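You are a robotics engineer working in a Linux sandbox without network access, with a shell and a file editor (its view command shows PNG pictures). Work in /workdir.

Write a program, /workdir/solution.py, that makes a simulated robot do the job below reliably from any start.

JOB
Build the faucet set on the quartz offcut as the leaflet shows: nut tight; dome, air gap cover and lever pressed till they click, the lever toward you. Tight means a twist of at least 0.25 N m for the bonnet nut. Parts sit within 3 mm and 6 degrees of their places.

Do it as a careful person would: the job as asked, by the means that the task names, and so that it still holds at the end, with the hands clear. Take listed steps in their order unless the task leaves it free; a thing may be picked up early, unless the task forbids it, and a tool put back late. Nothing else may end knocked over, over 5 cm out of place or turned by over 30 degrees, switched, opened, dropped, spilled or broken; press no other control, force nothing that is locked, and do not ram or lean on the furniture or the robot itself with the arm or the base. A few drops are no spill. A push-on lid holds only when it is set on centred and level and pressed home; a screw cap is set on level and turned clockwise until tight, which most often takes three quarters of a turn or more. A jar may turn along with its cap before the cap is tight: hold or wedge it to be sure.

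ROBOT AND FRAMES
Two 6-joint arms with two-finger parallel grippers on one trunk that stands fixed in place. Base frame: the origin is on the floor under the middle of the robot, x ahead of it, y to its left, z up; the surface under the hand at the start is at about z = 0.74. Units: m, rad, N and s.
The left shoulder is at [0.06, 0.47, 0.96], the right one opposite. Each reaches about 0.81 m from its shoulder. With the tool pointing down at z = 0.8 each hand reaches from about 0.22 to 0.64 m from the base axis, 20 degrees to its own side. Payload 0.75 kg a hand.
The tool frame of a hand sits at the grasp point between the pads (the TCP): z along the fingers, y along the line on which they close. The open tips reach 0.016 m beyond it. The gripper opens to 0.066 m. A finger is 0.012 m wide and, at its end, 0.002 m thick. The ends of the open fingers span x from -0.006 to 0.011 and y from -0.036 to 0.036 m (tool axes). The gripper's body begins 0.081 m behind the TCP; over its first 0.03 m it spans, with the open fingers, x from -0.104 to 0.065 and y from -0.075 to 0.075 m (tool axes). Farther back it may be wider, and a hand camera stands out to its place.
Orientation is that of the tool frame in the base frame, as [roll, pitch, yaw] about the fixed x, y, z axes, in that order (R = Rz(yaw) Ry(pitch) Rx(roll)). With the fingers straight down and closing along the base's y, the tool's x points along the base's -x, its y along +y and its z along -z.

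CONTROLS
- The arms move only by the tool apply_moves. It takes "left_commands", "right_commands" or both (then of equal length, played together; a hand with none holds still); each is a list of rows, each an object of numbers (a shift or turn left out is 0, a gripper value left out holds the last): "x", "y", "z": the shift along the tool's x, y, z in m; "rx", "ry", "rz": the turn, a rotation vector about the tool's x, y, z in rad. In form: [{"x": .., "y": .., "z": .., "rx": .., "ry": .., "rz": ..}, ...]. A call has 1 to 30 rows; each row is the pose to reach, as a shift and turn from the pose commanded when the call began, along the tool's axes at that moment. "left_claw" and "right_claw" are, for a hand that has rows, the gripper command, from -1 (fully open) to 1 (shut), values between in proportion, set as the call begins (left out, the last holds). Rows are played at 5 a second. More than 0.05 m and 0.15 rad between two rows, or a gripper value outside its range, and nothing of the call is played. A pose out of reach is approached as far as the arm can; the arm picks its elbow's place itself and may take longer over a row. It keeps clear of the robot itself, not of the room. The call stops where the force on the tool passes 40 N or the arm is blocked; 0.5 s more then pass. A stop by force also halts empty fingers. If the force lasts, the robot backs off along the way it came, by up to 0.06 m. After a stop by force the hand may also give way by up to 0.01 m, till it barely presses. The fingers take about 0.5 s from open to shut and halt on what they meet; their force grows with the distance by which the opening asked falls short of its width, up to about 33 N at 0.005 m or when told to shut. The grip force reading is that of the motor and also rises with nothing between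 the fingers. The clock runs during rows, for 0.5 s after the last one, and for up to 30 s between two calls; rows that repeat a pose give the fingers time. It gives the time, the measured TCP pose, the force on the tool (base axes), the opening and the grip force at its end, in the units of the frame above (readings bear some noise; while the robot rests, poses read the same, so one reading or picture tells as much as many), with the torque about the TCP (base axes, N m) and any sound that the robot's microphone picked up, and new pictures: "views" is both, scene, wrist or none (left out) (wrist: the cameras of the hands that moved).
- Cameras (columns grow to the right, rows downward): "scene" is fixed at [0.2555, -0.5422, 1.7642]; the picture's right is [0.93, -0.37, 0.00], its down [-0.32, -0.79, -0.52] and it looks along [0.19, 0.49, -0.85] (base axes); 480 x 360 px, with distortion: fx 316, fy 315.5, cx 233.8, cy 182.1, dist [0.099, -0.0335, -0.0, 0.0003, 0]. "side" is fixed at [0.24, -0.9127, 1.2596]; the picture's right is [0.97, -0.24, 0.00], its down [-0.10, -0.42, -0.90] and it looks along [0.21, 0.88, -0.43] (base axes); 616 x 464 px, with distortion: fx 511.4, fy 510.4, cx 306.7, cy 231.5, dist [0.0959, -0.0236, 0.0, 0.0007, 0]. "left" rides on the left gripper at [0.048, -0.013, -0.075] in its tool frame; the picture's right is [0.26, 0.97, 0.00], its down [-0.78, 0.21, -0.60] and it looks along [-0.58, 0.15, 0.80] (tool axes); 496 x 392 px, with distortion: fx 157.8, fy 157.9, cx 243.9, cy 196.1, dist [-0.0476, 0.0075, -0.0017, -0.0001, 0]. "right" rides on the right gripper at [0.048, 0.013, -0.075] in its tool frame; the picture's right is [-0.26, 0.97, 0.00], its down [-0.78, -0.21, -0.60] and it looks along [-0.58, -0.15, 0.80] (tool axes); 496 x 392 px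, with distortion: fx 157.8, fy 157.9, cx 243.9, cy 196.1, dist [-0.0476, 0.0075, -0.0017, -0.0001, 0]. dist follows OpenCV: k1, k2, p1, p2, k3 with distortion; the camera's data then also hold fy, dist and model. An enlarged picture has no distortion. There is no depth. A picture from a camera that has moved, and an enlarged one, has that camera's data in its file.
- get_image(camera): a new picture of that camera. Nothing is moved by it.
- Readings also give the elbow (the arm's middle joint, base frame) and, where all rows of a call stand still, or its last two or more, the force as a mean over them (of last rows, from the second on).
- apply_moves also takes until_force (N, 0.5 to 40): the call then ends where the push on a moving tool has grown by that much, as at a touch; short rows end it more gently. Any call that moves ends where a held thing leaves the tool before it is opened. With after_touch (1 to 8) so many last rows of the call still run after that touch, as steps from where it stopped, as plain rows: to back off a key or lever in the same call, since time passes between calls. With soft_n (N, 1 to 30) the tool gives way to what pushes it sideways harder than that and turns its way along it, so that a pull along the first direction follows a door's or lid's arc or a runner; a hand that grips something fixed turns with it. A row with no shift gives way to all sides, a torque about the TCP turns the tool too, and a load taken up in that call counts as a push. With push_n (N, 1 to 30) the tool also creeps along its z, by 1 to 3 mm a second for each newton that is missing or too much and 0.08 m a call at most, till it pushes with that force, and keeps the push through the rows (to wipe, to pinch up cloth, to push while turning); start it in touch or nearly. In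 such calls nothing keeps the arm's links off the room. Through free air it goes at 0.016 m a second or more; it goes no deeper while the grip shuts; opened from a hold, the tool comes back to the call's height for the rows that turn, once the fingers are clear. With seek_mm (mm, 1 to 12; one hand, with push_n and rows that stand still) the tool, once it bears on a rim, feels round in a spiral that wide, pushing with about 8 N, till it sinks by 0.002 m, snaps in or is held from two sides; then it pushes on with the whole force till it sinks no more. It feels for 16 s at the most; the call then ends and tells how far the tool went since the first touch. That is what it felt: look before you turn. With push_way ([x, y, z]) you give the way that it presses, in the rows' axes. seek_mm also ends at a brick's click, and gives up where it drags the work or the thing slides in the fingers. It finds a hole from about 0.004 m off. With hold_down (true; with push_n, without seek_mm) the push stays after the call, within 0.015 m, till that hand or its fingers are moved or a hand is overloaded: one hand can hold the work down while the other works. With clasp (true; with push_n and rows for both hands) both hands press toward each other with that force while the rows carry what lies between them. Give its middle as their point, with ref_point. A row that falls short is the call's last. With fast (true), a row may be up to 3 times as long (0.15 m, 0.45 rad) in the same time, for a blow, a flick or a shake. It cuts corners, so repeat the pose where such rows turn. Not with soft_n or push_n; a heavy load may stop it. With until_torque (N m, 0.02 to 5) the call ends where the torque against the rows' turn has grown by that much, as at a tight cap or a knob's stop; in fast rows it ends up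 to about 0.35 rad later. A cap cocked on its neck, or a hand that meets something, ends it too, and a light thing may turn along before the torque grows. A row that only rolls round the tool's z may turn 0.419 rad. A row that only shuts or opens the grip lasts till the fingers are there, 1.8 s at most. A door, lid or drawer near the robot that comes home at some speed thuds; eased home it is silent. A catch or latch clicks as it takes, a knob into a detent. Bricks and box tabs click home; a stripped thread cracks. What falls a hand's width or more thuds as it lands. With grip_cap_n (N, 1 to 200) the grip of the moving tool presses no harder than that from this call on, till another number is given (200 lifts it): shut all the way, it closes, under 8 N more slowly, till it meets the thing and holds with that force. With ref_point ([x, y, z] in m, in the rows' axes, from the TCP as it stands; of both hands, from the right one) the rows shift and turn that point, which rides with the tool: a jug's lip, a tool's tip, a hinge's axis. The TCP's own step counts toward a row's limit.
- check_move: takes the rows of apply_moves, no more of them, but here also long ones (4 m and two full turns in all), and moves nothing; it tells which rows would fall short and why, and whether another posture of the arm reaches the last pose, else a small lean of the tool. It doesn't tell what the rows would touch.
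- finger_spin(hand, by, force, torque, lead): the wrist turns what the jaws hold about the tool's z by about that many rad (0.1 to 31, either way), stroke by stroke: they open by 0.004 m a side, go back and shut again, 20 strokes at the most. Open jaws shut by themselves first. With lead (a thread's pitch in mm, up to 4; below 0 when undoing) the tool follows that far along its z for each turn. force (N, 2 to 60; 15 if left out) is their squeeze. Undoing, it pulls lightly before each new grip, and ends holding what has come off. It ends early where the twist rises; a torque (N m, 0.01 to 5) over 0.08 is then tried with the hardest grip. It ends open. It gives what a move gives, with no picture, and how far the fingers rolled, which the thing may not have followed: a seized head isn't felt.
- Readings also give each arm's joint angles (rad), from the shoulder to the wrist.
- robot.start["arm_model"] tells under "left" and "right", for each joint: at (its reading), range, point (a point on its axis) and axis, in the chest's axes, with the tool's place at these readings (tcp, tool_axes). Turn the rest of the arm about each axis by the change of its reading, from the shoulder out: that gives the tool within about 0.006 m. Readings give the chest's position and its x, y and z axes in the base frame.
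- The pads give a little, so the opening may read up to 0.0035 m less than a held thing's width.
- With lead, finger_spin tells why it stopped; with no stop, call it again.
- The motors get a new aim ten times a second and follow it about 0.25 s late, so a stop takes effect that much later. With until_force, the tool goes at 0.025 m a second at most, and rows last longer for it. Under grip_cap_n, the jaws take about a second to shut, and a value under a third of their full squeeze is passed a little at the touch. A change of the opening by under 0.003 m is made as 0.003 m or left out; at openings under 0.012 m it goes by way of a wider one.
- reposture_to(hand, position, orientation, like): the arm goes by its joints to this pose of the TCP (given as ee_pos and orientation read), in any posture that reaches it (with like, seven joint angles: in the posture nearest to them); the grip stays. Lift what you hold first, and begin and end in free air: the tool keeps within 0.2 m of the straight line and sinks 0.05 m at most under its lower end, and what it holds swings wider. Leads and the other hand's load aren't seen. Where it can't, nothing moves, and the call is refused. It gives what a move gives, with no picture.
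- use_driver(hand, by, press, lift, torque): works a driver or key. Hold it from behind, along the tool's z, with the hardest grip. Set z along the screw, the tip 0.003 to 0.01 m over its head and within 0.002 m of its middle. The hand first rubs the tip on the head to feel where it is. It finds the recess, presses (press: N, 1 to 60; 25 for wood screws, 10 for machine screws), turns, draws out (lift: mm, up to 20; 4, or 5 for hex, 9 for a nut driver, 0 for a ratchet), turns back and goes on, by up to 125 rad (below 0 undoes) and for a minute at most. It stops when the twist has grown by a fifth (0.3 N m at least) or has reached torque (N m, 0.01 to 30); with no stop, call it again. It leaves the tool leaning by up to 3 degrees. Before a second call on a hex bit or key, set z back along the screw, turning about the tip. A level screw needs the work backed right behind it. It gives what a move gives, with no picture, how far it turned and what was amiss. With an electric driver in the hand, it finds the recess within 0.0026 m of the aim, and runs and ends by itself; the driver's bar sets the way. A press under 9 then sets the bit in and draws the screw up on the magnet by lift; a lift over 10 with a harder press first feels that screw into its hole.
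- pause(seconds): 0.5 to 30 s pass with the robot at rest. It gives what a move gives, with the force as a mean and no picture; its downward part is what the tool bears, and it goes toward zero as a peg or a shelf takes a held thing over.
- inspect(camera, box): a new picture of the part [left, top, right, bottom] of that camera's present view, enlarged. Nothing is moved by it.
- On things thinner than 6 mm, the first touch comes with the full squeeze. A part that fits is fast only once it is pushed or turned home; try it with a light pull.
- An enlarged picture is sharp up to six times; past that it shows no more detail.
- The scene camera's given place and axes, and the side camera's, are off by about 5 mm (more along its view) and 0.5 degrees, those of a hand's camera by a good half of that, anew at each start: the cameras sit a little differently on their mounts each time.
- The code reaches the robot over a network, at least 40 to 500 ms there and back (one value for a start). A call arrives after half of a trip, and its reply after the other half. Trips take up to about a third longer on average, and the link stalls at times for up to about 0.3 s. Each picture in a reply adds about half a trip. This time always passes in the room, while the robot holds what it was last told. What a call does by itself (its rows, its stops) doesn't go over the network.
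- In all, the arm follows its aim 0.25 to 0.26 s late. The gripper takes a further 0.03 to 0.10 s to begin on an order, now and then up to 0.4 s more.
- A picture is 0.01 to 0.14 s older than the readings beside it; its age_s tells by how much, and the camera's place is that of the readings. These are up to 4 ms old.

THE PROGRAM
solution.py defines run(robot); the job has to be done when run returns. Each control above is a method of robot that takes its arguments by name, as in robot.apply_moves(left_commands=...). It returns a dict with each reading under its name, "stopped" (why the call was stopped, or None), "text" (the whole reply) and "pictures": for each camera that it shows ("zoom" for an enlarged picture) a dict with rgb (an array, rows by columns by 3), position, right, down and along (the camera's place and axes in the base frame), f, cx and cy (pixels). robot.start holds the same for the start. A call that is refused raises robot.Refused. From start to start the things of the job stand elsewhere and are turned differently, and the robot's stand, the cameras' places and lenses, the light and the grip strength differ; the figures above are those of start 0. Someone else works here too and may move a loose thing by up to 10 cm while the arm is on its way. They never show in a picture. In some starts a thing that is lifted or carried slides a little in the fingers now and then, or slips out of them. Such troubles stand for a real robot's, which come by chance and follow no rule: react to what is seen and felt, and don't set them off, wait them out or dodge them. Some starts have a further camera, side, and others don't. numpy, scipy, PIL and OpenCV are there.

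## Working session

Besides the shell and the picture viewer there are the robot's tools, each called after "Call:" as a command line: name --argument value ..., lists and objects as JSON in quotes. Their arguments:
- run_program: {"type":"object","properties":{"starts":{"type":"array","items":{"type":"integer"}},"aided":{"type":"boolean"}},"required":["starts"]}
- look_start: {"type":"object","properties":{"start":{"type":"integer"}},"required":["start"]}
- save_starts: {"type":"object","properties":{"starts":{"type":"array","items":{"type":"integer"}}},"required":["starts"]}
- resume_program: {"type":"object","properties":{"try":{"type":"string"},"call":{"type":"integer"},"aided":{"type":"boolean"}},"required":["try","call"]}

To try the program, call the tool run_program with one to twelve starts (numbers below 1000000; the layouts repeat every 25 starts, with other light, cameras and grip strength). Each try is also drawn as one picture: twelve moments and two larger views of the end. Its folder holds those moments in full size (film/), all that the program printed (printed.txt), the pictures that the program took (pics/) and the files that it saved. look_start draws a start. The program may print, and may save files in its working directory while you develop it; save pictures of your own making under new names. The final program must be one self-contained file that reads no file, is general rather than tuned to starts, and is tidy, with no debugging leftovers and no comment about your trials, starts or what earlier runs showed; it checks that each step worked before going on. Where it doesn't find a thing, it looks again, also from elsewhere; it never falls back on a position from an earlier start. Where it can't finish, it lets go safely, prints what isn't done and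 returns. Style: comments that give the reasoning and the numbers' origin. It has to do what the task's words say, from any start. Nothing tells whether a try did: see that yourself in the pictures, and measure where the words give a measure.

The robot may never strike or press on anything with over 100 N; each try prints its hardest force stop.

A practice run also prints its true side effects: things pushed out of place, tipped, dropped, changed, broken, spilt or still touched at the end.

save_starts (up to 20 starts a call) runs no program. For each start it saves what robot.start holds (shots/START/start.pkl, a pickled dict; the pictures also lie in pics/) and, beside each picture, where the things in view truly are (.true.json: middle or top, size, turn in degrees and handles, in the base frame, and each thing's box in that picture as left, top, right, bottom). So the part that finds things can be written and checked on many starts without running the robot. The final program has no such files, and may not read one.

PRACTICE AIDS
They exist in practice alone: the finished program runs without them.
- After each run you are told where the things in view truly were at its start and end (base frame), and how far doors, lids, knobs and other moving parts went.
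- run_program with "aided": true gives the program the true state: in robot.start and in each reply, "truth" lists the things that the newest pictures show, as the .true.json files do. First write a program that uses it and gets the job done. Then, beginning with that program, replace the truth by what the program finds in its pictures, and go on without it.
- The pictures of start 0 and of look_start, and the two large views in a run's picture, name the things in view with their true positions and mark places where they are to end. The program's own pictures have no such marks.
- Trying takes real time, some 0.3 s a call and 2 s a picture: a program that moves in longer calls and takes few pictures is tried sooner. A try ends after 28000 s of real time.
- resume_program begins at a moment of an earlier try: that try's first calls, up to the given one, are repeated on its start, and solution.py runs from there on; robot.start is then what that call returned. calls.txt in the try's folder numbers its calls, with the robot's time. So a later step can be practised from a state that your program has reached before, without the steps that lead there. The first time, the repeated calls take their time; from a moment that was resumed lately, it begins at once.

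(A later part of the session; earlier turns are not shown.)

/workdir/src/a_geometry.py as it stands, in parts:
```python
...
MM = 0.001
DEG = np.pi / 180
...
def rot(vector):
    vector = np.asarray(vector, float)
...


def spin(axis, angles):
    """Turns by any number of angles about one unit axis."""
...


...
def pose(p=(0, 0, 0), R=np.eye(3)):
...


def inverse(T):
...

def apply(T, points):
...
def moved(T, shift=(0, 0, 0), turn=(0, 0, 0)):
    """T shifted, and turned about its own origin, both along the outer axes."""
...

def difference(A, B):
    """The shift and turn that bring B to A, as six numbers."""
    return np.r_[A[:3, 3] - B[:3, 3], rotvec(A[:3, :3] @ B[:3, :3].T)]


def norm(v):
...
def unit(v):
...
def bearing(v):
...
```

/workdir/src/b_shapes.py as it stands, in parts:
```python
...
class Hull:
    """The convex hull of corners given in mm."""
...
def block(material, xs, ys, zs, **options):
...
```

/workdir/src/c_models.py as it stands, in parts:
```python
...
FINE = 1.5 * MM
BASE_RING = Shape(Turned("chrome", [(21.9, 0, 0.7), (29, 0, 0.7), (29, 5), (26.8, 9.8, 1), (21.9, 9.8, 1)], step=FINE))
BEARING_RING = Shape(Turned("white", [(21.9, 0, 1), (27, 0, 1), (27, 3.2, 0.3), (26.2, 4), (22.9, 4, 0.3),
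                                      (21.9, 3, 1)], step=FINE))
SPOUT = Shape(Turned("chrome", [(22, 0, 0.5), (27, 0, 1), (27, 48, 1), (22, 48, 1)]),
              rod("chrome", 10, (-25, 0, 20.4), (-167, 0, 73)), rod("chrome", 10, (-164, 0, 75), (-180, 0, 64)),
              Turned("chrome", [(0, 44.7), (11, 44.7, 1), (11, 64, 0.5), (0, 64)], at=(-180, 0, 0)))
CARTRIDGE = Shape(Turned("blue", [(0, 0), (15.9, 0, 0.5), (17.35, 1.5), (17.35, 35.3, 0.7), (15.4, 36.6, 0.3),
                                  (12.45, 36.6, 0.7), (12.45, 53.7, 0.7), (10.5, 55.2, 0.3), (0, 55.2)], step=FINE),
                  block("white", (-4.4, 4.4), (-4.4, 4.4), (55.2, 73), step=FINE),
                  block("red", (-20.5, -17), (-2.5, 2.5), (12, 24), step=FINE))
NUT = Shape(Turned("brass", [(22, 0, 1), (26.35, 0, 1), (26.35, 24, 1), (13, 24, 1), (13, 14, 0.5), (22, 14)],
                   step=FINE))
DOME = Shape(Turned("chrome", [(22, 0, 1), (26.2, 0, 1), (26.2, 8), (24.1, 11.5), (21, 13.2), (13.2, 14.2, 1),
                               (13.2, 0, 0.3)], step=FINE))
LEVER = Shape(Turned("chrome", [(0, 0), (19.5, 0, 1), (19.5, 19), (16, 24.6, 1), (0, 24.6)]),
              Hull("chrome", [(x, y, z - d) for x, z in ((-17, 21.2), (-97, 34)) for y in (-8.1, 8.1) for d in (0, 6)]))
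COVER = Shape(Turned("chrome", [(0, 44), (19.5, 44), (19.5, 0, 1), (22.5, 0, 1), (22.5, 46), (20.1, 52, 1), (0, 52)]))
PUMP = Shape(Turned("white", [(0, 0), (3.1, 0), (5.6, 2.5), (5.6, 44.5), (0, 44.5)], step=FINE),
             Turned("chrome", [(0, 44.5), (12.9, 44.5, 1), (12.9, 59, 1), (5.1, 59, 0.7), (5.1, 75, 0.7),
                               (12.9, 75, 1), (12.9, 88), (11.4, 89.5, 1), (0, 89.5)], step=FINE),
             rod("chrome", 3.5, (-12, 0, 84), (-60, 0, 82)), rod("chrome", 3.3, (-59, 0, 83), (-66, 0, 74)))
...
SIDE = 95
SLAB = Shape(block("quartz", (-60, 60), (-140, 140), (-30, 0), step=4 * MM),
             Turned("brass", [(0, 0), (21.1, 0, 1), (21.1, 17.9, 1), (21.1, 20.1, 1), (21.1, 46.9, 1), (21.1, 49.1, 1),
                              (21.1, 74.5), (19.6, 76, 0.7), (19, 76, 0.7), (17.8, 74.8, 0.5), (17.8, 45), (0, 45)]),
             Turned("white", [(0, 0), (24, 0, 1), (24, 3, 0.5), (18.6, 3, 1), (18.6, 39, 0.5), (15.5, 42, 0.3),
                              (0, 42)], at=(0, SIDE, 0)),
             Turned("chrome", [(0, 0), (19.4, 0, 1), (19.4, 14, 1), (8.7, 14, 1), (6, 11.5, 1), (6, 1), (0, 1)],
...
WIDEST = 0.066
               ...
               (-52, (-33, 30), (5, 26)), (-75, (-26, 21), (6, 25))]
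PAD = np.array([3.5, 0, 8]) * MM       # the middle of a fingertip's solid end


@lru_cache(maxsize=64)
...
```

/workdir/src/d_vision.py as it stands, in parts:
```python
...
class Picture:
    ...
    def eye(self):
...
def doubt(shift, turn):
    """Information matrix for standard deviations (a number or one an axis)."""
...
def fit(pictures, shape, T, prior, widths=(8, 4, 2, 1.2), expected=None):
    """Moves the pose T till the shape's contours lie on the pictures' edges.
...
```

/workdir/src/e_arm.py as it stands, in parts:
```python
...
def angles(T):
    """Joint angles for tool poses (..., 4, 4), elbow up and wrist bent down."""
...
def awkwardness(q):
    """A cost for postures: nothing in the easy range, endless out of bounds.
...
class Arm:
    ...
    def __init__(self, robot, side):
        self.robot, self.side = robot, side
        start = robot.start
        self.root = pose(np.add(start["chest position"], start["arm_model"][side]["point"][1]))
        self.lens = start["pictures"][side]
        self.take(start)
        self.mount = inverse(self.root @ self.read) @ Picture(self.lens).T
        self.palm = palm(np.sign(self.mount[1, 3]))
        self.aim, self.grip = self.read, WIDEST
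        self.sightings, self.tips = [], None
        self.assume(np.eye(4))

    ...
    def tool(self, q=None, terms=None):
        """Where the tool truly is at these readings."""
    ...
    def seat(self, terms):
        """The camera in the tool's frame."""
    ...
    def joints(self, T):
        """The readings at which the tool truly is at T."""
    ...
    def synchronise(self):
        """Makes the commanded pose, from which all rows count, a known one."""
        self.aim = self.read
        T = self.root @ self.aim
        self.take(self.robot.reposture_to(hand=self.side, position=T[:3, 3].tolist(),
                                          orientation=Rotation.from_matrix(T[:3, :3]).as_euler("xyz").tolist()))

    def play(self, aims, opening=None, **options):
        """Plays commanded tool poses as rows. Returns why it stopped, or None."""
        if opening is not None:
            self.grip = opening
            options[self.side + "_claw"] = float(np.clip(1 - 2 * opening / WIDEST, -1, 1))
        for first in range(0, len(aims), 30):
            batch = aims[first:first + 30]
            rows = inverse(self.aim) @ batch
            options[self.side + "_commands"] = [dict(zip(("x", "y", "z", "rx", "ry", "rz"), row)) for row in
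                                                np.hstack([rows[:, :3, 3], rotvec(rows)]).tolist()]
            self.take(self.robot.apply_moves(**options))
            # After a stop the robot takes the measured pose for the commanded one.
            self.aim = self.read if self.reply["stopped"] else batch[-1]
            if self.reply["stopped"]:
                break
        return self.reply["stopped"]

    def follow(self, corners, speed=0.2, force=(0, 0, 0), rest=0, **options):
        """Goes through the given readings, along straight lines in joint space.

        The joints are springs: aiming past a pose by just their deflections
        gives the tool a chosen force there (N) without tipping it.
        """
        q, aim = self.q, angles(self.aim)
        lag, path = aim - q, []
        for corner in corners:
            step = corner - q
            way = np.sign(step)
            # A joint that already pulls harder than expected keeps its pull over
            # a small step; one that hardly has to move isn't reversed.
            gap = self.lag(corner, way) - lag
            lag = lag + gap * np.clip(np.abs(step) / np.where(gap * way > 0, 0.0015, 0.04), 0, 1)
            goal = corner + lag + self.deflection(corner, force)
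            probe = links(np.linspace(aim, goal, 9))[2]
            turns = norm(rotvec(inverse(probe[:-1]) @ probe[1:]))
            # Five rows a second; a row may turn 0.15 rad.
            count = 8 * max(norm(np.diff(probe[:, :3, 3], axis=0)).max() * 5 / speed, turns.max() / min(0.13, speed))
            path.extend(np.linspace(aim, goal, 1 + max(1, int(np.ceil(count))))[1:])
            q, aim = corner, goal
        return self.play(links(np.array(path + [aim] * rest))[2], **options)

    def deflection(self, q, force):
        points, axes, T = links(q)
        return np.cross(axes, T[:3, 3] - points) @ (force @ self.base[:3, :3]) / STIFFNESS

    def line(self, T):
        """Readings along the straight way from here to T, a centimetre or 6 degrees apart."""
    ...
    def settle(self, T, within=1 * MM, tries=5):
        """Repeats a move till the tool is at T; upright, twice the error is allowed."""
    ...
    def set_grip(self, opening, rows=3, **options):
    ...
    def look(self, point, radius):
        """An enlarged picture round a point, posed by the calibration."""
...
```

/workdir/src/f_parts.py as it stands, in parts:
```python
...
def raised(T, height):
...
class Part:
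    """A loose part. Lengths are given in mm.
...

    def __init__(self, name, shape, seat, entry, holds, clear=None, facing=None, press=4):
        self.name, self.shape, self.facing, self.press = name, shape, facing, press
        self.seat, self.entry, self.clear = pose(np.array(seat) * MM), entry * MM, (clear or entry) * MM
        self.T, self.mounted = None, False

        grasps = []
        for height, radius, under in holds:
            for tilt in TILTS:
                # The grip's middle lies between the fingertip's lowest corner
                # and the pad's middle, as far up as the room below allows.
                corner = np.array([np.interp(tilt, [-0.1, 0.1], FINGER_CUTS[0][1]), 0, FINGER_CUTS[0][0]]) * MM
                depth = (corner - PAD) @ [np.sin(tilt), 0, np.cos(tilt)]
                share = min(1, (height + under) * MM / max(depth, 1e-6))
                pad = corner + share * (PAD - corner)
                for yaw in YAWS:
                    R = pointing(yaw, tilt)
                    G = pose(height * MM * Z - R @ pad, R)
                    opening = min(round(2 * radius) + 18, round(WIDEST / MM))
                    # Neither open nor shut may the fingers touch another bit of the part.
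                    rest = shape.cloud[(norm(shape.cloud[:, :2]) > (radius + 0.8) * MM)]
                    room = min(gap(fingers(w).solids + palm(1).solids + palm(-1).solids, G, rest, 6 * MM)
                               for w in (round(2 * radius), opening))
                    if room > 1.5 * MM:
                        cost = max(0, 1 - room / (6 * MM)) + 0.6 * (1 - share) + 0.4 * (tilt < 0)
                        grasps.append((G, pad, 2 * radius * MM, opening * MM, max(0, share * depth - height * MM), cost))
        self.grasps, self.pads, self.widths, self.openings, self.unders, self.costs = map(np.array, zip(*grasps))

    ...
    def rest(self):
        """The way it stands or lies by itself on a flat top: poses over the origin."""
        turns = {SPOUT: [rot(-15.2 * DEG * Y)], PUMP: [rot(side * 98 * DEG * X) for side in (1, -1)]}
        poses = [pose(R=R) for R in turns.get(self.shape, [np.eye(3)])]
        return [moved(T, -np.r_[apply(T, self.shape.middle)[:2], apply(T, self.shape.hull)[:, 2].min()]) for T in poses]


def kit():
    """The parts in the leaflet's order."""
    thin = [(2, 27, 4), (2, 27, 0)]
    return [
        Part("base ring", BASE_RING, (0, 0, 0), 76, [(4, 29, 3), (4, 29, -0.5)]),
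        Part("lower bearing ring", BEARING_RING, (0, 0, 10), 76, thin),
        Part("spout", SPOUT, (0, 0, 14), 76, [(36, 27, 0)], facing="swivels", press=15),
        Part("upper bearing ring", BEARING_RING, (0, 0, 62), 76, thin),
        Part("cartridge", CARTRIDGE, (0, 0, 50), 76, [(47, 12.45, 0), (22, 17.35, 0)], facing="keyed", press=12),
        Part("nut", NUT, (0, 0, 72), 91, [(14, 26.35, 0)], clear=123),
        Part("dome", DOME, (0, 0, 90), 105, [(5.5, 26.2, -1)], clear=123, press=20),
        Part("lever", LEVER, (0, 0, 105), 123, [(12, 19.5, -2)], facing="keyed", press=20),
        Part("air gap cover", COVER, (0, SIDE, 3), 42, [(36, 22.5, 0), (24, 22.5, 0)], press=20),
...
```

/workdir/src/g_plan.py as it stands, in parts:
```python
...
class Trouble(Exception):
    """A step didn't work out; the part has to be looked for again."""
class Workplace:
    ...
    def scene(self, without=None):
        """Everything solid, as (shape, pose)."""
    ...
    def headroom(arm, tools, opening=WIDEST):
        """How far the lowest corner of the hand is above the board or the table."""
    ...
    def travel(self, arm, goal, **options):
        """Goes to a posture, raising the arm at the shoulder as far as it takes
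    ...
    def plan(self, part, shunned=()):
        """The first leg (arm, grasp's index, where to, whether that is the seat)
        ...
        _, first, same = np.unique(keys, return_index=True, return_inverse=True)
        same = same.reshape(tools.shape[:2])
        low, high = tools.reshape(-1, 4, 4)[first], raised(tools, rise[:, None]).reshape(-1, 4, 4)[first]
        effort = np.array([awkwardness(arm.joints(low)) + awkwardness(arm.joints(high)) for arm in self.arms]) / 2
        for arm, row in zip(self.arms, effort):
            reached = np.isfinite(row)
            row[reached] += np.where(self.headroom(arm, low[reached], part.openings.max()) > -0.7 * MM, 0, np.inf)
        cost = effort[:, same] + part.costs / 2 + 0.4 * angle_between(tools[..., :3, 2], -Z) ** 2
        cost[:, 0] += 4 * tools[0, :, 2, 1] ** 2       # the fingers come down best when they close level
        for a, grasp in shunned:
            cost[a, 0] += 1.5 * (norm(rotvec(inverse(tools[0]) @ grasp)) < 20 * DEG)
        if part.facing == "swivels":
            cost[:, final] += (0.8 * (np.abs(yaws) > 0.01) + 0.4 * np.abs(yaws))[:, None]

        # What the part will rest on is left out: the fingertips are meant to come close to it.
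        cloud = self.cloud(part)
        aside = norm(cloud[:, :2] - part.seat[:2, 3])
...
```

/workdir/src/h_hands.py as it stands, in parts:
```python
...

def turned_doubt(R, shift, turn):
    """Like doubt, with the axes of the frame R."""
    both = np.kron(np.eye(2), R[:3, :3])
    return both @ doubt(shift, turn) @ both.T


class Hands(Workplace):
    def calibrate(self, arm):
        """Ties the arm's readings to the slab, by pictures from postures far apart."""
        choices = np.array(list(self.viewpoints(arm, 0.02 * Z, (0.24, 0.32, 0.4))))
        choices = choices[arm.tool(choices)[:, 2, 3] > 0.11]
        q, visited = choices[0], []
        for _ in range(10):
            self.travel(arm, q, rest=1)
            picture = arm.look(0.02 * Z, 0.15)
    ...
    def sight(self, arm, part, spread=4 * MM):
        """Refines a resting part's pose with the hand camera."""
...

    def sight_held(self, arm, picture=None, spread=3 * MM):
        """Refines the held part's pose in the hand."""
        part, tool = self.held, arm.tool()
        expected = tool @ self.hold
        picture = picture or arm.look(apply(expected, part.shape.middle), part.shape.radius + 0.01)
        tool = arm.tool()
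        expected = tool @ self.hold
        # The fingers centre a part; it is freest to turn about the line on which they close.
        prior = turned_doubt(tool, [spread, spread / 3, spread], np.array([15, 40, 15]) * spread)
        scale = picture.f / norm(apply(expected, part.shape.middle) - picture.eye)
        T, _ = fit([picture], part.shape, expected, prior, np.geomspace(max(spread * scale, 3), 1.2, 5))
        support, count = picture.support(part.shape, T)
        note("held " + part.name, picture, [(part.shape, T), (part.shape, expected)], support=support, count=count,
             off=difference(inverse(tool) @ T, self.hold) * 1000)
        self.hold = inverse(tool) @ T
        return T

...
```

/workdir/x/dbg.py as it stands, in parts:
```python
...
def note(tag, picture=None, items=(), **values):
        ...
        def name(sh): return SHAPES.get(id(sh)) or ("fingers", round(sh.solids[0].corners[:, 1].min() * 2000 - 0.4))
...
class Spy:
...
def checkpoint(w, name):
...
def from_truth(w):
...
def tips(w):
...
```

View /workdir/v/a.png

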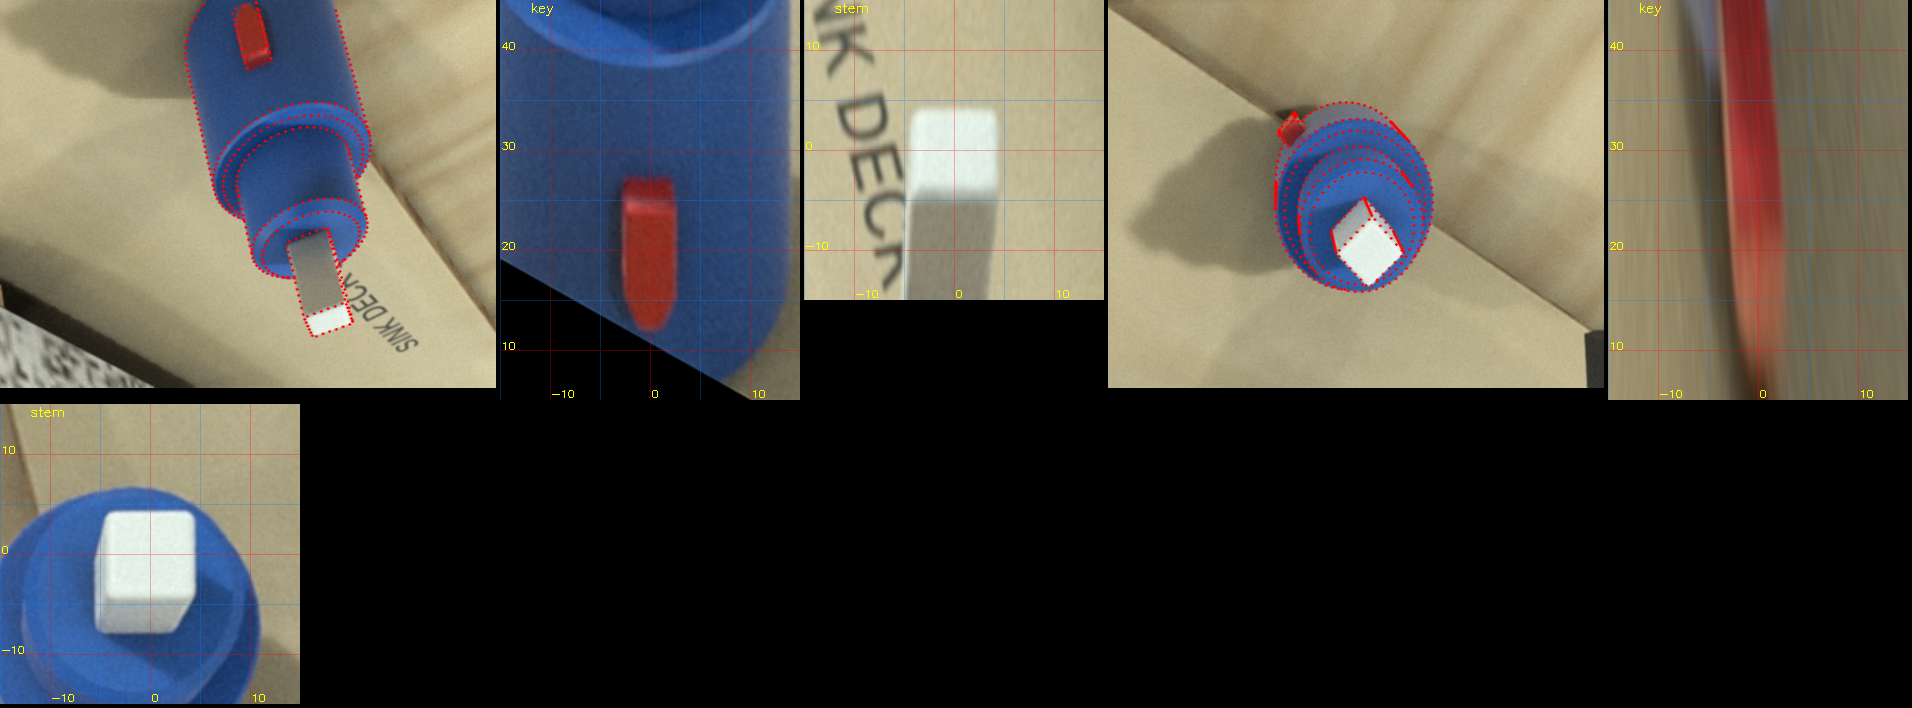

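```bash
cd /workdir; python3 - <<'E'
s=open('src/c_models.py').read()
s=s.replace('''block("red", (-20.5, -17), (-2.5, 2.5), (12, 24), step=FINE))''','''Hull("red", [(x, side * y, z) for x in (-20.5, -17) for side in (1, -1)
                               for y, z in ((0.8, 12), (2.6, 16), (2.6, 24.5))], step=FINE))''')
s=s.replace("(13, 14, 0.5), (22, 14)]","(13, 20, 0.5), (22, 20)]")
open('src/c_models.py','w').write(s)

s=open('src/a_geometry.py').read()
s=s.replace('''def difference(''','''def orbit(T, point, turn):
    """T turned about a point, by a rotation vector."""
    return pose(point, rot(turn)) @ pose(-np.asarray(point)) @ T


def difference(''')
open('src/a_geometry.py','w').write(s)

s=open('src/e_arm.py').read()
s=s.replace("        self.aim, self.grip = self.read, WIDEST\n","        self.aim, self.spring, self.grip = self.read, np.zeros(6), WIDEST\n")
s=s.replace('''            self.aim = self.read if self.reply["stopped"] else batch[-1]
            if self.reply["stopped"]:
                break
''','''            self.aim = batch[-1]
            if self.reply["stopped"]:
                self.aim, self.spring = self.read, np.zeros(6)
                break
''')
s=s.replace('''        lag, path = aim - q, []
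''','''        # More than twice the friction is a push on something, which isn't to build up.
        lag, path = np.clip(aim - q - self.spring, self.lag(q, -2), self.lag(q, 2)), []
''')
s=s.replace('''            goal = corner + lag + self.deflection(corner, force)
''','''            self.spring = self.deflection(corner, force)
            goal = corner + lag + self.spring
''')
s=s.replace("return np.cross(axes, T[:3, 3] - points) @","return np.cross(axes, apply(T, PAD) - points) @")
s=s.replace("        self.aim = self.read\n        T = self.root","        self.aim, self.spring = self.read, np.zeros(6)\n        T = self.root")
open('src/e_arm.py','w').write(s)

s=open('src/f_parts.py').read()
s=s.replace("def __init__(self, name, shape, seat, entry, holds, clear=None, facing=None, press=4):","def __init__(self, name, shape, seat, entry, holds, clear=None, facing=None, press=4, weight=0, centre=(0, 0, 0)):")
s=s.replace("        self.T, self.mounted = None, False\n","        self.weight, self.centre = weight, np.array(centre) * MM\n        self.T, self.mounted = None, False\n")
s=s.replace("opening = min(round(2 * radius) + 18","opening = min(round(2 * radius) + 16")
a=s.index("    return [\n        Part(")
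s=s[:a]+'''    return [
        Part("base ring", BASE_RING, (0, 0, 0), 76, [(4, 29, 3), (4, 29, -0.5)]),
        Part("lower bearing ring", BEARING_RING, (0, 0, 9.8), 76, thin),
        Part("spout", SPOUT, (0, 0, 13.8), 76, [(45, 27, 0)], facing="swivels", press=15, weight=2, centre=(-60, 0, 38)),
        Part("upper bearing ring", BEARING_RING, (0, 0, 61.8), 76, thin),
        Part("cartridge", CARTRIDGE, (0, 0, 50), 76, [(49, 12.45, 0), (28, 17.35, 0)], facing="keyed", press=12,
             weight=0.4, centre=(0, 0, 28)),
        Part("nut", NUT, (0, 0, 72), 85, [(16, 26.35, 0)], clear=123),
        Part("dome", DOME, (0, 0, 90), 105, [(6, 26.2, -1)], clear=123, press=20),
        Part("lever", LEVER, (0, 0, 105), 123, [(16, 19.5, -2)], facing="keyed", press=20, weight=0.8, centre=(-18, 0, 17)),
        Part("air gap cover", COVER, (0, SIDE, 3), 42, [(40, 22.5, 0), (30, 22.5, 0)], press=20, weight=0.5,
             centre=(0, 0, 30)),
        Part("soap pump", PUMP, (0, -SIDE, -30.5), 14, [(84, 12.9, 0), (55, 12.9, 0)], facing="swivels", press=10,
             weight=0.5, centre=(-3, 0, 62))]
'''
open('src/f_parts.py','w').write(s)

s=open('src/g_plan.py').read()
s=s.replace('''        cost[:, 0] += 4 * tools''','''        # A pinch hardly resists turning about the line between the fingertips.
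        offset = part.centre - (part.grasps[:, :3, :3] @ part.pads[..., None])[..., 0] - part.grasps[:, :3, 3]
        twist = part.weight * (sites[:, 2, :3] @ np.cross(part.grasps[:, :3, 1], offset).T)
        cost += (twist / 0.015) ** 2
        cost[:, 0] += 4 * tools''')
open('src/g_plan.py','w').write(s)

s=open('src/h_hands.py').read()
a=s.index("def turned_doubt"); b=s.index("class Hands")
s=s[:a]+'''def doubt_about(frame, T, shift, turn):
    """Like doubt, for the pose T, but with shifts and turns taken in another frame."""
    lever = np.eye(6)
    lever[:3, 3:] = np.cross(np.eye(3), frame[:3, 3] - T[:3, 3]).T
    lever = np.kron(np.eye(2), frame[:3, :3].T) @ lever
    return lever.T @ doubt(shift, turn) @ lever


'''+s[b:]
a=s.index("    def sight_held")
s=s[:a]+'''    def sight_held(self, arm, picture=None, spread=2 * MM):
        """Refines the held part's pose in the hand."""
        part = self.held
        picture = picture or arm.look(apply(arm.tool() @ self.hold, part.shape.middle), part.shape.radius + 0.01)
        expected, pinch = arm.tool() @ self.hold, arm.tool() @ pose(PINCH)
        # The fingers centre a part; it is freest to turn about the line on which they close.
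        prior = doubt_about(pinch, expected, [spread, spread / 3, spread], np.array([15, 40, 15]) * spread)
        scale = picture.f / norm(pinch[:3, 3] - picture.eye)
        fits = []
        for swung in 0, 0.15, -0.15, 0.35, -0.35, 0.6, -0.6:
            T = orbit(expected, pinch[:3, 3], swung * pinch[:3, 1])
            T, _ = fit([picture], part.shape, T, prior, np.geomspace(max(spread * scale, 3), 1.2, 5))
            fits.append((picture.support(part.shape, T)[0], T))
            if fits[-1][0] > 0.5:
                break
        support, T = max(fits, key=lambda f: f[0])
        note("held " + part.name, picture, [(part.shape, T), (part.shape, expected)], support=support,
             off=difference(inverse(arm.tool()) @ T, self.hold) * 1000)
        self.hold = inverse(arm.tool()) @ T
        return T

    def sight_seat(self, arm):
        """One picture of the held part and of its seat. Returns how the slab
        seems to lie from here, which takes out what the calibration leaves."""
        part = self.held
        T = arm.tool() @ self.hold
        picture = arm.look(T[:3, 3], 0.11 if part.shape in (SPOUT, LEVER, PUMP) else 0.065)
        picture.scene += self.scene(part)
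        T = self.sight_held(arm, picture, 1.5 * MM)
        picture.scene = picture.scene[:1] + [(part.shape, T)] + [(p.shape, p.T) for p in self.parts if p.mounted]
        slab, _ = fit([picture], SLAB, np.eye(4), doubt(1.5 * MM, 0.005), (10, 6, 4, 2, 1.2))
        note("seat " + part.name, picture, [(SLAB, slab), (part.shape, T)], support=picture.support(SLAB, slab),
             slab=difference(slab, np.eye(4)) * 1000, part=difference(inverse(slab) @ T, pose(part.seat[:3, 3] * [1, 1, 0])) * 1000)
        return slab

    def grip(self, arm, part, g, looks=2):
        """Comes down on a part and shuts the fingers on it."""
        grasp = part.grasps[g]
        closing = (part.T @ grasp)[:3, 1]
        up = unit(Z - closing[2] * closing)
        top = max(apply(part.T, part.shape.hull)[:, 2].max(), 0, part.clear * part.mounted)
        hover = moved(part.T @ grasp, up * (top + 0.03 - (part.T @ grasp)[2, 3]))
        self.travel(arm, arm.joints(hover), opening=WIDEST, rest=1)
        self.sight(arm, part)
        arm.follow(arm.line(moved(part.T @ grasp, 0.022 * up)), speed=0.08, opening=part.openings[g], rest=1)
        self.sight(arm, part, 2 * MM)
        goal = part.T @ grasp
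        arm.follow(arm.line(moved(goal, 0.012 * up)), speed=0.05, rest=1)
        arm.follow(arm.line(moved(goal, 1 * MM * up)), speed=0.03, rest=1)
        arm.settle(goal, 1.2 * MM)
        note("at grasp", off=difference(arm.tool(), goal) * 1000)
        arm.set_grip(0, 4)
        self.held, self.hold = part, inverse(arm.tool()) @ part.T
        note("gripped", off=difference(arm.tool(), goal) * 1000, width=arm.width * 1000, wanted=part.widths[g] * 1000,
             force=arm.reply[arm.side + "_gripper_force"])

    def pick(self, arm, part, g):
        self.grip(arm, part, g)
        arm.follow(arm.line(raised(arm.tool(), part.lift)), speed=0.05, rest=1)
        self.sight_held(arm)

    def release(self, arm, opening, rise):
        part = self.held
        part.T, self.held = arm.tool() @ self.hold, None
        arm.set_grip(opening, 2)
        closing = arm.tool()[:3, 1]
        arm.follow(arm.line(moved(arm.tool(), rise * unit(Z - closing[2] * closing))), speed=0.08, rest=1)

    def put(self, arm, part, g, site):
        """Sets the held part down for a new grip."""
        self.travel(arm, arm.joints(raised(site @ inverse(self.hold), 0.03)), rest=1)
        self.sight_held(arm)
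        goal = site @ inverse(self.hold)
        goal = raised(goal, max(-1 * MM, 0.5 * MM - self.headroom(arm, goal, part.openings[g])))
        arm.follow(arm.line(raised(goal, 6 * MM)), speed=0.05, rest=1)
        for _ in range(3):
            arm.follow([arm.joints(goal)], speed=0.02, rest=1)
            note("put", off=difference(arm.tool(), goal) * 1000, F=np.array(arm.reply[arm.side + "_ft_force"]))
            if difference(arm.tool(), goal)[2] < 1.8 * MM:
                break
        self.release(arm, part.openings[g], 0.04)
        part.T = moved(site, (part.T - site)[:3, 3] * [1, 1, 0])
'''
open('src/h_hands.py','w').write(s)
s=open('src/c_models.py').read()
s=s.replace("# the middle of a fingertip's solid end\n","# the middle of a fingertip's solid end\nPINCH = np.array([5, 0, 13]) * MM      # where the tapered fingers bear on a part\n")
open('src/c_models.py','w').write(s)
E
cat > x/e6.py <<'E'
def state(arm): return dict(F=np.array(arm.reply[arm.side + "_ft_force"]), M=np.array(arm.reply[arm.side + "_moment"]) * 1000, w=arm.width * 1000)
def insert(w, arm, part, g, site, forces=()):
    slab = np.eye(4)
    at = lambda z: slab @ raised(site, z - site[2, 3]) @ inverse(w.hold)
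    w.travel(arm, arm.joints(at(part.clear + 0.012)), rest=1)
    for attempt in range(3):
        slab = w.sight_seat(arm)
        if part.clear > part.entry and not attempt:
            arm.settle(at(part.clear + 4 * MM), 2 * MM, 3); arm.follow(arm.line(at(part.entry + 7 * MM)), speed=0.04, rest=1); slab = w.sight_seat(arm)
        ok = arm.settle(at(part.entry + 4 * MM), 1 * MM, 4)
        note("settled", ok=ok, off=difference(arm.tool(), at(part.entry + 4 * MM)) * 1000)
        for z in part.entry - np.array([0, 4, 8]) * MM:
            arm.follow([arm.joints(at(z))], speed=0.02, rest=1)
            d = difference(arm.tool(), at(z)); note("down", z=z * 1000, off=d * 1000, **state(arm))
        slab = w.sight_seat(arm)
        if (arm.tool() @ w.hold)[2, 3] < part.entry - 3 * MM: break
        arm.follow([arm.joints(raised(arm.tool(), 0.01))], speed=0.03, rest=1)
    else:
        raise Trouble("no entry")
    end = site[2, 3] + (part.unders[g] + 0.002 if part.unders[g] > 0 else -0.002)
    for z in np.linspace(z, end, 2 + int((z - end) / 0.015))[1:]:
        arm.follow([arm.joints(at(z))], speed=0.03, rest=1)
        d = difference(arm.tool(), at(z)); note("down", z=z * 1000, off=d * 1000, **state(arm))
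        if d[2] > 0.007: break
    slab = w.sight_seat(arm)
    for F in forces:
        z = (inverse(slab) @ arm.tool() @ w.hold)[2, 3]
        arm.follow([arm.joints(at(z - 0.001))], speed=0.03, rest=2, force=-F * Z)
        d = difference(arm.tool(), at(z)); note("press", N=F, z=(z + d[2]) * 1000, off=d * 1000, **state(arm))
        if "click" in arm.reply["text"] or arm.reply["stopped"]: break
    if forces:
        arm.follow([arm.q], speed=0.06, rest=1); note("relaxed", **state(arm)); w.sight_seat(arm)
def leave(w, arm, part, g):
    w.release(arm, part.openings[g], max(0.04, part.clear + 0.02 - arm.tool()[2, 3]))
    part.mounted = True
    w.sight(arm, part); note("final", T=difference(part.T, np.eye(4)) * 1000)
    part.T = pose(np.r_[part.seat[:2, 3], part.T[2, 3]], spin(Z, bearing(part.T[:3, 0])))
def screw(w, arm, part, g):
    T0 = arm.tool(); axis = (T0 @ w.hold)[:3, 3]; turns = np.arange(-100, 101, 5) * DEG
    def poses(T, t): return np.array([orbit(T, axis, a * Z) for a in t])
    aw = awkwardness(arm.joints(poses(T0, turns))); note("awk", aw=aw)
    good = turns[aw < 0.7]; lo, hi = good.min(), good.max(); now = 0; total = 0; T0 = T0.copy()
    for stroke in range(14):
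        for a, b in zip(np.linspace(now, lo, 4), np.linspace(now, lo, 4)[1:]):
            T0[2, 3] = arm.tool()[2, 3]
            arm.follow(arm.joints(poses(T0, np.linspace(a, b, 5)[1:])), speed=0.13, force=-3 * Z, rest=1)
            lag = angles(arm.aim) - arm.q; d = difference(arm.tool(), poses(T0, [b])[0]); total += b - a
            note("stroke", k=stroke, total=total / DEG, z=(arm.tool() @ w.hold)[2, 3] * 1000, off=d * 1000, roll=lag[5] * 10400, **state(arm))
            if abs(lag[5]) * 10.4 > 0.5 or arm.reply["stopped"]: arm.follow([arm.q], rest=1); w.sight_seat(arm); return
        w.sight_seat(arm); arm.follow([arm.q], opening=WIDEST, rest=1)
        arm.follow(arm.joints(poses(T0, np.linspace(lo, hi, 12)[1:])), rest=1); arm.settle(poses(T0, [hi])[0], 1.5 * MM, 3); arm.set_grip(0, 3); now = hi
def bring(w, part):
    for leg in range(4):
        arm, g, site, final = w.plan(part); note("plan " + part.name, arm=arm.side, final=final, tilt=np.arccos(-part.grasps[g][2, 2]) / DEG, site=difference(site, np.eye(4)) * 1000)
        w.pick(arm, part, g); checkpoint(w, f"held{leg}_" + part.name.replace(" ", "_"))
        if final: return arm, g, site
        w.put(arm, part, g, site)
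def do(w, part):
    arm, g, site = bring(w, part)
    insert(w, arm, part, g, site, {"spout": (8, 16), "cartridge": (6, 14), "nut": (4,), "dome": (6, 12, 18, 24, 30), "lever": (6, 12, 18, 24, 30), "air gap cover": (6, 12, 18, 24, 30), "soap pump": (5, 12)}.get(part.name, ()))
    if part.name == "nut": checkpoint(w, "nut_on"); screw(w, arm, part, g)
    leave(w, arm, part, g); checkpoint(w, "done_" + part.name.replace(" ", "_"))
E
cat > x/r6.py <<'E'
def run(robot):
    n = int(os.getcwd().split("start")[-1]) // 25
    w = Hands(Spy(robot)); from_truth(w); tips(w)
    for a in w.arms:
        if (n, a.side) not in ((0, "right"), (1, "left"), (3, "left")): w.calibrate(a)
    checkpoint(w, "cal")
    for k in [(0, 1, 2, 3), (4, 5, 6, 7), (8,), (9,)][n]: do(w, w.parts[k])
E
timeout 300 python3 t.py; python3 mk.py x/dbg.py x/e6.py x/r6.py
```

```text
init 3.354480743408203
base ring 0.5s 169x672
   L tilt 37 h 4 | at [-75. 215. -48.] az -90 tilt 37 yaw 0 c 0.33 | at [0. 0. 0.] az -30 tilt 37 yaw 60 c 0.32 
lower bearing ring 1.4s 169x672
   L tilt 37 h 2 | at [-75. 300. -47.] az -75 tilt 37 yaw 0 c 0.99 | at [ 0.  0. 10.] az -45 tilt 37 yaw 30 c 0.30 
spout 1.0s 49x284
   L tilt 44 h 45 | at [ 70. 216. -54.] az -0 tilt 44 yaw -90 c 0.66 | at [ 0.  0. 14.] az -30 tilt 44 yaw -120 c 2.22 
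upper bearing ring 1.0s 169x672
   L tilt 37 h 2 | at [-75. 385. -47.] az 45 tilt 37 yaw 0 c 0.98 | at [ 0.  0. 62.] az -45 tilt 37 yaw -90 c 0.30 
cartridge 2.1s 146x529
   R tilt 51 h 49 | at [-97. -98. -56.] az 74 tilt 51 yaw 74 c 0.69 | at [ 0.  0. 50.] az 0 tilt 51 yaw 0 c 0.57 
nut 0.5s 169x336
   R tilt 37 h 16 | at [ -69. -212.  -55.] az 84 tilt 37 yaw -126 c 0.17 | at [ 0.  0. 72.] az 45 tilt 37 yaw -165 c 0.21 
dome 0.6s 169x336
   R tilt 37 h 6 | at [-110. -436.  -56.] az -64 tilt 37 yaw -169 c 0.31 | at [ 0.  0. 90.] az 45 tilt 37 yaw -60 c 3.25 
lever 0.3s 73x123
   R tilt 22 h 16 | at [  43. -219.  -54.] az 13 tilt 22 yaw 163 c 0.75 | at [-110. -317.  -56.] az 105 tilt 22 yaw -105 c 0.75 
   R tilt 37 h 16 | at [-110. -317.  -56.] az -75 tilt 37 yaw -105 c 1.20 | at [  0.   0. 105.] az 30 tilt 37 yaw 0 c 1.21 
air gap cover 2.6s 169x672
   R tilt 30 h 40 | at [ 140. -354.  -55.] az -32 tilt 30 yaw -167 c 0.11 | at [-205.   80.  -68.] az -0 tilt 30 yaw -135 c 0.14 
   L tilt 22 h 40 | at [-205.   80.  -68.] az -105 tilt 22 yaw -135 c 0.06 | at [ 0. 95.  3.] az -60 tilt 22 yaw -90 c 0.42 
soap pump 1.8s 137x309
   R tilt 110 h 55 | at [  19. -361.  -30.] az 29 tilt 12 yaw 119 c 0.07 | at [ -72. -236.  -30.] az -90 tilt 12 yaw 0 c 0.07 
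   R tilt 70 h 55 | at [ -72. -236.  -30.] az 90 tilt 28 yaw 0 c 0.15 | at [  0. -95. -30.] az 0 tilt 70 yaw 90 c 2.97 
1354 lines
```

Call:
run_program --starts '[2,27,52,77]' --aided true

```text
start 2: the program ran to its end; ended at 194 s after 133 calls; force stops 0; side effects: none; picture: runs/013_start2/film.png
truly, at the start (base frame, m): base ring middle [0.45, 0.2, 0.764], turned -90.0 degrees; bearing ring middle [0.45, 0.285, 0.762], turned -90.0 degrees; swivel spout middle [0.595, 0.283, 0.795], turned 180.0 degrees; bearing ring middle [0.45, 0.37, 0.762], turned -90.0 degrees; faucet cartridge middle [0.428, -0.115, 0.788], turned -16.0 degrees; soap pump middle [0.596, -0.379, 0.762], turned 29.0 degrees; bonnet nut middle [0.456, -0.227, 0.764], turned 144.0 degrees; dome cover middle [0.415, -0.451, 0.759], turned 101.0 degrees; faucet lever middle [0.605, -0.245, 0.77], turned 73.0 degrees; air gap cover middle [0.665, -0.369, 0.778], turned 103.0 degrees; quartz offcut middle [0.525, -0.015, 0.817], turned -90.0 degrees; faucet kit board middle [0.535, -0.015, 0.769], turned -90.0 degrees
truly, at the end (base frame, m): base ring middle [0.524, -0.014, 0.812], turned -29.0 degrees; bearing ring middle [0.524, -0.015, 0.819], turned -59.0 degrees; swivel spout middle [0.565, 0.059, 0.862], turned 151.0 degrees; bearing ring middle [0.525, -0.014, 0.872], turned -179.0 degrees; faucet cartridge middle [0.427, -0.115, 0.788], turned -16.0 degrees; soap pump middle [0.596, -0.379, 0.762], turned 29.0 degrees; bonnet nut middle [0.456, -0.227, 0.764], turned 144.0 degrees; dome cover middle [0.415, -0.451, 0.759], turned 101.0 degrees; faucet lever middle [0.605, -0.245, 0.77], turned 73.0 degrees; air gap cover middle [0.665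, -0.369, 0.778], turned 103.0 degrees; quartz offcut middle [0.524, -0.015, 0.817], turned -90.0 degrees; faucet kit board middle [0.535, -0.015, 0.769], turned -90.0 degrees; faucet leaflet middle [0.805, -0.04, 0.873], turned -90.0 degrees; purple t-shirt middle [0.487, -0.608, 0.784], its own corners (two of the hem, then the upper outer ends) [[0.495, -0.702, 0.743], [0.469, -0.598, 0.742], [0.616, -0.689, 0.752], [0.428, -0.677, 0.741]], the middle of its top edge [0.519, -0.498, 0.745], 12% lying open

start 27: the program ran to its end; ended at 495 s after 267 calls; force stops 1, the hardest at 40 N; side effects: none; picture: runs/013_start27/film.png
truly, at the start (base frame, m): base ring middle [0.45, 0.2, 0.764], turned -90.0 degrees; bearing ring middle [0.45, 0.285, 0.762], turned -90.0 degrees; swivel spout middle [0.595, 0.283, 0.795], turned 180.0 degrees; bearing ring middle [0.45, 0.37, 0.762], turned -90.0 degrees; faucet cartridge middle [0.428, -0.115, 0.788], turned -16.0 degrees; soap pump middle [0.596, -0.379, 0.762], turned 29.0 degrees; bonnet nut middle [0.456, -0.227, 0.764], turned 144.0 degrees; dome cover middle [0.415, -0.451, 0.759], turned 101.0 degrees; faucet lever middle [0.605, -0.245, 0.77], turned 73.0 degrees; air gap cover middle [0.665, -0.369, 0.778], turned 103.0 degrees; quartz offcut middle [0.525, -0.015, 0.817], turned -90.0 degrees; faucet kit board middle [0.535, -0.015, 0.769], turned -90.0 degrees
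truly, at the end (base frame, m): base ring middle [0.45, 0.2, 0.764], turned -90.0 degrees; bearing ring middle [0.45, 0.285, 0.762], turned -90.0 degrees; swivel spout middle [0.595, 0.283, 0.795], turned 180.0 degrees; bearing ring middle [0.45, 0.37, 0.762], turned -90.0 degrees; faucet cartridge middle [0.522, -0.016, 0.895], turned -86.0 degrees; soap pump middle [0.595, -0.379, 0.762], turned 29.0 degrees; bonnet nut middle [0.523, -0.016, 0.888], turned -47.0 degrees; dome cover middle [0.523, -0.016, 0.907], turned -164.0 degrees; faucet lever middle [0.485, -0.019, 0.932], turned -85.0 degrees; air gap cover middle [0.665, -0.369, 0.778], turned 102.0 degrees; quartz offcut middle [0.523, -0.016, 0.817], turned -90.0 degrees; faucet kit board middle [0.535, -0.015, 0.769], turned -90.0 degrees; faucet leaflet middle [0.805, -0.04, 0.873], turned -90.0 degrees; polishing cloth middle [0.499, 0.525, 0.766], its own corners [[0.557, 0.601, 0.744], [0.515, 0.505, 0.742], [0.404, 0.599, 0.744], [0.6, 0.477, 0.751]], 21% lying open

start 52: the program ran to its end; ended at 139 s after 65 calls; force stops 0; side effects: none; picture: runs/013_start52/film.png
truly, at the start (base frame, m): base ring middle [0.45, 0.2, 0.764], turned -90.0 degrees; bearing ring middle [0.45, 0.285, 0.762], turned -90.0 degrees; swivel spout middle [0.595, 0.283, 0.795], turned 180.0 degrees; bearing ring middle [0.45, 0.37, 0.762], turned -90.0 degrees; faucet cartridge middle [0.428, -0.115, 0.788], turned -16.0 degrees; soap pump middle [0.596, -0.379, 0.762], turned 29.0 degrees; bonnet nut middle [0.456, -0.227, 0.764], turned 144.0 degrees; dome cover middle [0.415, -0.451, 0.759], turned 101.0 degrees; faucet lever middle [0.605, -0.245, 0.77], turned 73.0 degrees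; air gap cover middle [0.665, -0.369, 0.778], turned 103.0 degrees; purple t-shirt middle [0.487, -0.608, 0.784], its own corners (two of the hem, then the upper outer ends) [[0.495, -0.702, 0.743], [0.469, -0.598, 0.742], [0.616, -0.689, 0.752], [0.428, -0.677, 0.741]], the middle of its top edge [0.519, -0.498, 0.745], 12% lying open; quartz offcut middle [0.525, -0.015, 0.817], turned -90.0 degrees; faucet kit board middle [0.535, -0.015, 0.769], turned -90.0 degrees
truly, at the end (base frame, m): base ring middle [0.45, 0.2, 0.764], turned -90.0 degrees; bearing ring middle [0.45, 0.285, 0.762], turned -90.0 degrees; swivel spout middle [0.595, 0.283, 0.795], turned 180.0 degrees; bearing ring middle [0.45, 0.37, 0.762], turned -90.0 degrees; faucet cartridge middle [0.428, -0.115, 0.788], turned -16.0 degrees; soap pump middle [0.596, -0.379, 0.762], turned 29.0 degrees; bonnet nut middle [0.456, -0.227, 0.764], turned 144.0 degrees; dome cover middle [0.415, -0.451, 0.759], turned 101.0 degrees; faucet lever middle [0.605, -0.245, 0.77], turned 73.0 degrees; air gap cover middle [0.525, 0.08, 0.836], turned 73.0 degrees; quartz offcut middle [0.525, -0.015, 0.817], turned -90.0 degrees; faucet kit board middle [0.535, -0.015, 0.769], turned -90.0 degrees; faucet leaflet middle [0.805, -0.04, 0.873], turned -90.0 degrees; polishing cloth middle [0.499, 0.525, 0.766], its own corners [[0.557, 0.601, 0.744], [0.515, 0.505, 0.742], [0.404, 0.599, 0.744], [0.6, 0.477, 0.751]], 21% lying open

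start 77: the program crashed; ended at 162 s after 85 calls; force stops 0; side effects: none; picture: runs/013_start77/film.png
truly, at the start (base frame, m): base ring middle [0.45, 0.2, 0.764], turned -90.0 degrees; bearing ring middle [0.45, 0.285, 0.762], turned -90.0 degrees; swivel spout middle [0.595, 0.283, 0.795], turned 180.0 degrees; bearing ring middle [0.45, 0.37, 0.762], turned -90.0 degrees; faucet cartridge middle [0.428, -0.115, 0.788], turned -16.0 degrees; soap pump middle [0.596, -0.379, 0.762], turned 29.0 degrees; bonnet nut middle [0.456, -0.227, 0.764], turned 144.0 degrees; dome cover middle [0.415, -0.451, 0.759], turned 101.0 degrees; faucet lever middle [0.605, -0.245, 0.77], turned 73.0 degrees; air gap cover middle [0.665, -0.369, 0.778], turned 103.0 degrees; quartz offcut middle [0.525, -0.015, 0.817], turned -90.0 degrees; faucet kit board middle [0.535, -0.015, 0.769], turned -90.0 degrees
truly, at the end (base frame, m): base ring middle [0.45, 0.2, 0.764], turned -90.0 degrees; bearing ring middle [0.45, 0.285, 0.762], turned -90.0 degrees; swivel spout middle [0.595, 0.283, 0.795], turned -180.0 degrees; bearing ring middle [0.45, 0.37, 0.762], turned -90.0 degrees; faucet cartridge middle [0.428, -0.115, 0.788], turned -16.0 degrees; soap pump middle [0.596, -0.379, 0.762], turned 29.0 degrees; bonnet nut middle [0.456, -0.227, 0.764], turned 144.0 degrees; dome cover middle [0.415, -0.451, 0.759], turned 101.0 degrees; faucet lever middle [0.605, -0.245, 0.77], turned 73.0 degrees; air gap cover middle [0.665, -0.369, 0.778], turned 103.0 degrees; quartz offcut middle [0.525, -0.015, 0.817], turned -90.0 degrees; faucet kit board middle [0.535, -0.015, 0.769], turned -90.0 degrees; faucet leaflet middle [0.805, -0.04, 0.873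], turned -90.0 degrees; polishing cloth middle [0.499, 0.525, 0.766], its own corners [[0.557, 0.601, 0.744], [0.515, 0.505, 0.742], [0.404, 0.599, 0.744], [0.6, 0.477, 0.751]], 21% lying open
Traceback (most recent call last):
  File "solution.py", line 1354, in run
    for k in [(0, 1, 2, 3), (4, 5, 6, 7), (8,), (9,)][n]: do(w, w.parts[k])
                                                          ~~^^^^^^^^^^^^^^^
  File "solution.py", line 1343, in do
    insert(w, arm, part, g, site, {"spout": (8, 16), "cartridge": (6, 14), "nut": (4,), "dome": (6, 12, 18, 24, 30), "lever": (6, 12, 18, 24, 30), "air gap cover": (6, 12, 18, 24, 30), "soap pump": (5, 12)}.get(part.name, ()))
    ~~~~~~^^^^^^^^^^^^^^^^^^^^^^^^^^^^^^^^^^^^^^^^^^^^^^^^^^^^^^^^^^^^^^^^^^^^^^^^^^^^^^^^^^^^^^^^^^^^^^^^^^^^^^^^^^^^^^^^^^^^^^^^^^^^^^^^^^^^^^^^^^^^^^^^^^^^^^^^^^^^^^^^^^^^^^^^^^^^^^^^^^^^^^^^^^^^^^^^^^^^^^^^^^^^^^^^^^^^^^^^
  File "solution.py", line 1302, in insert
    raise Trouble("no entry")
<run_path>.Trouble: no entry
```

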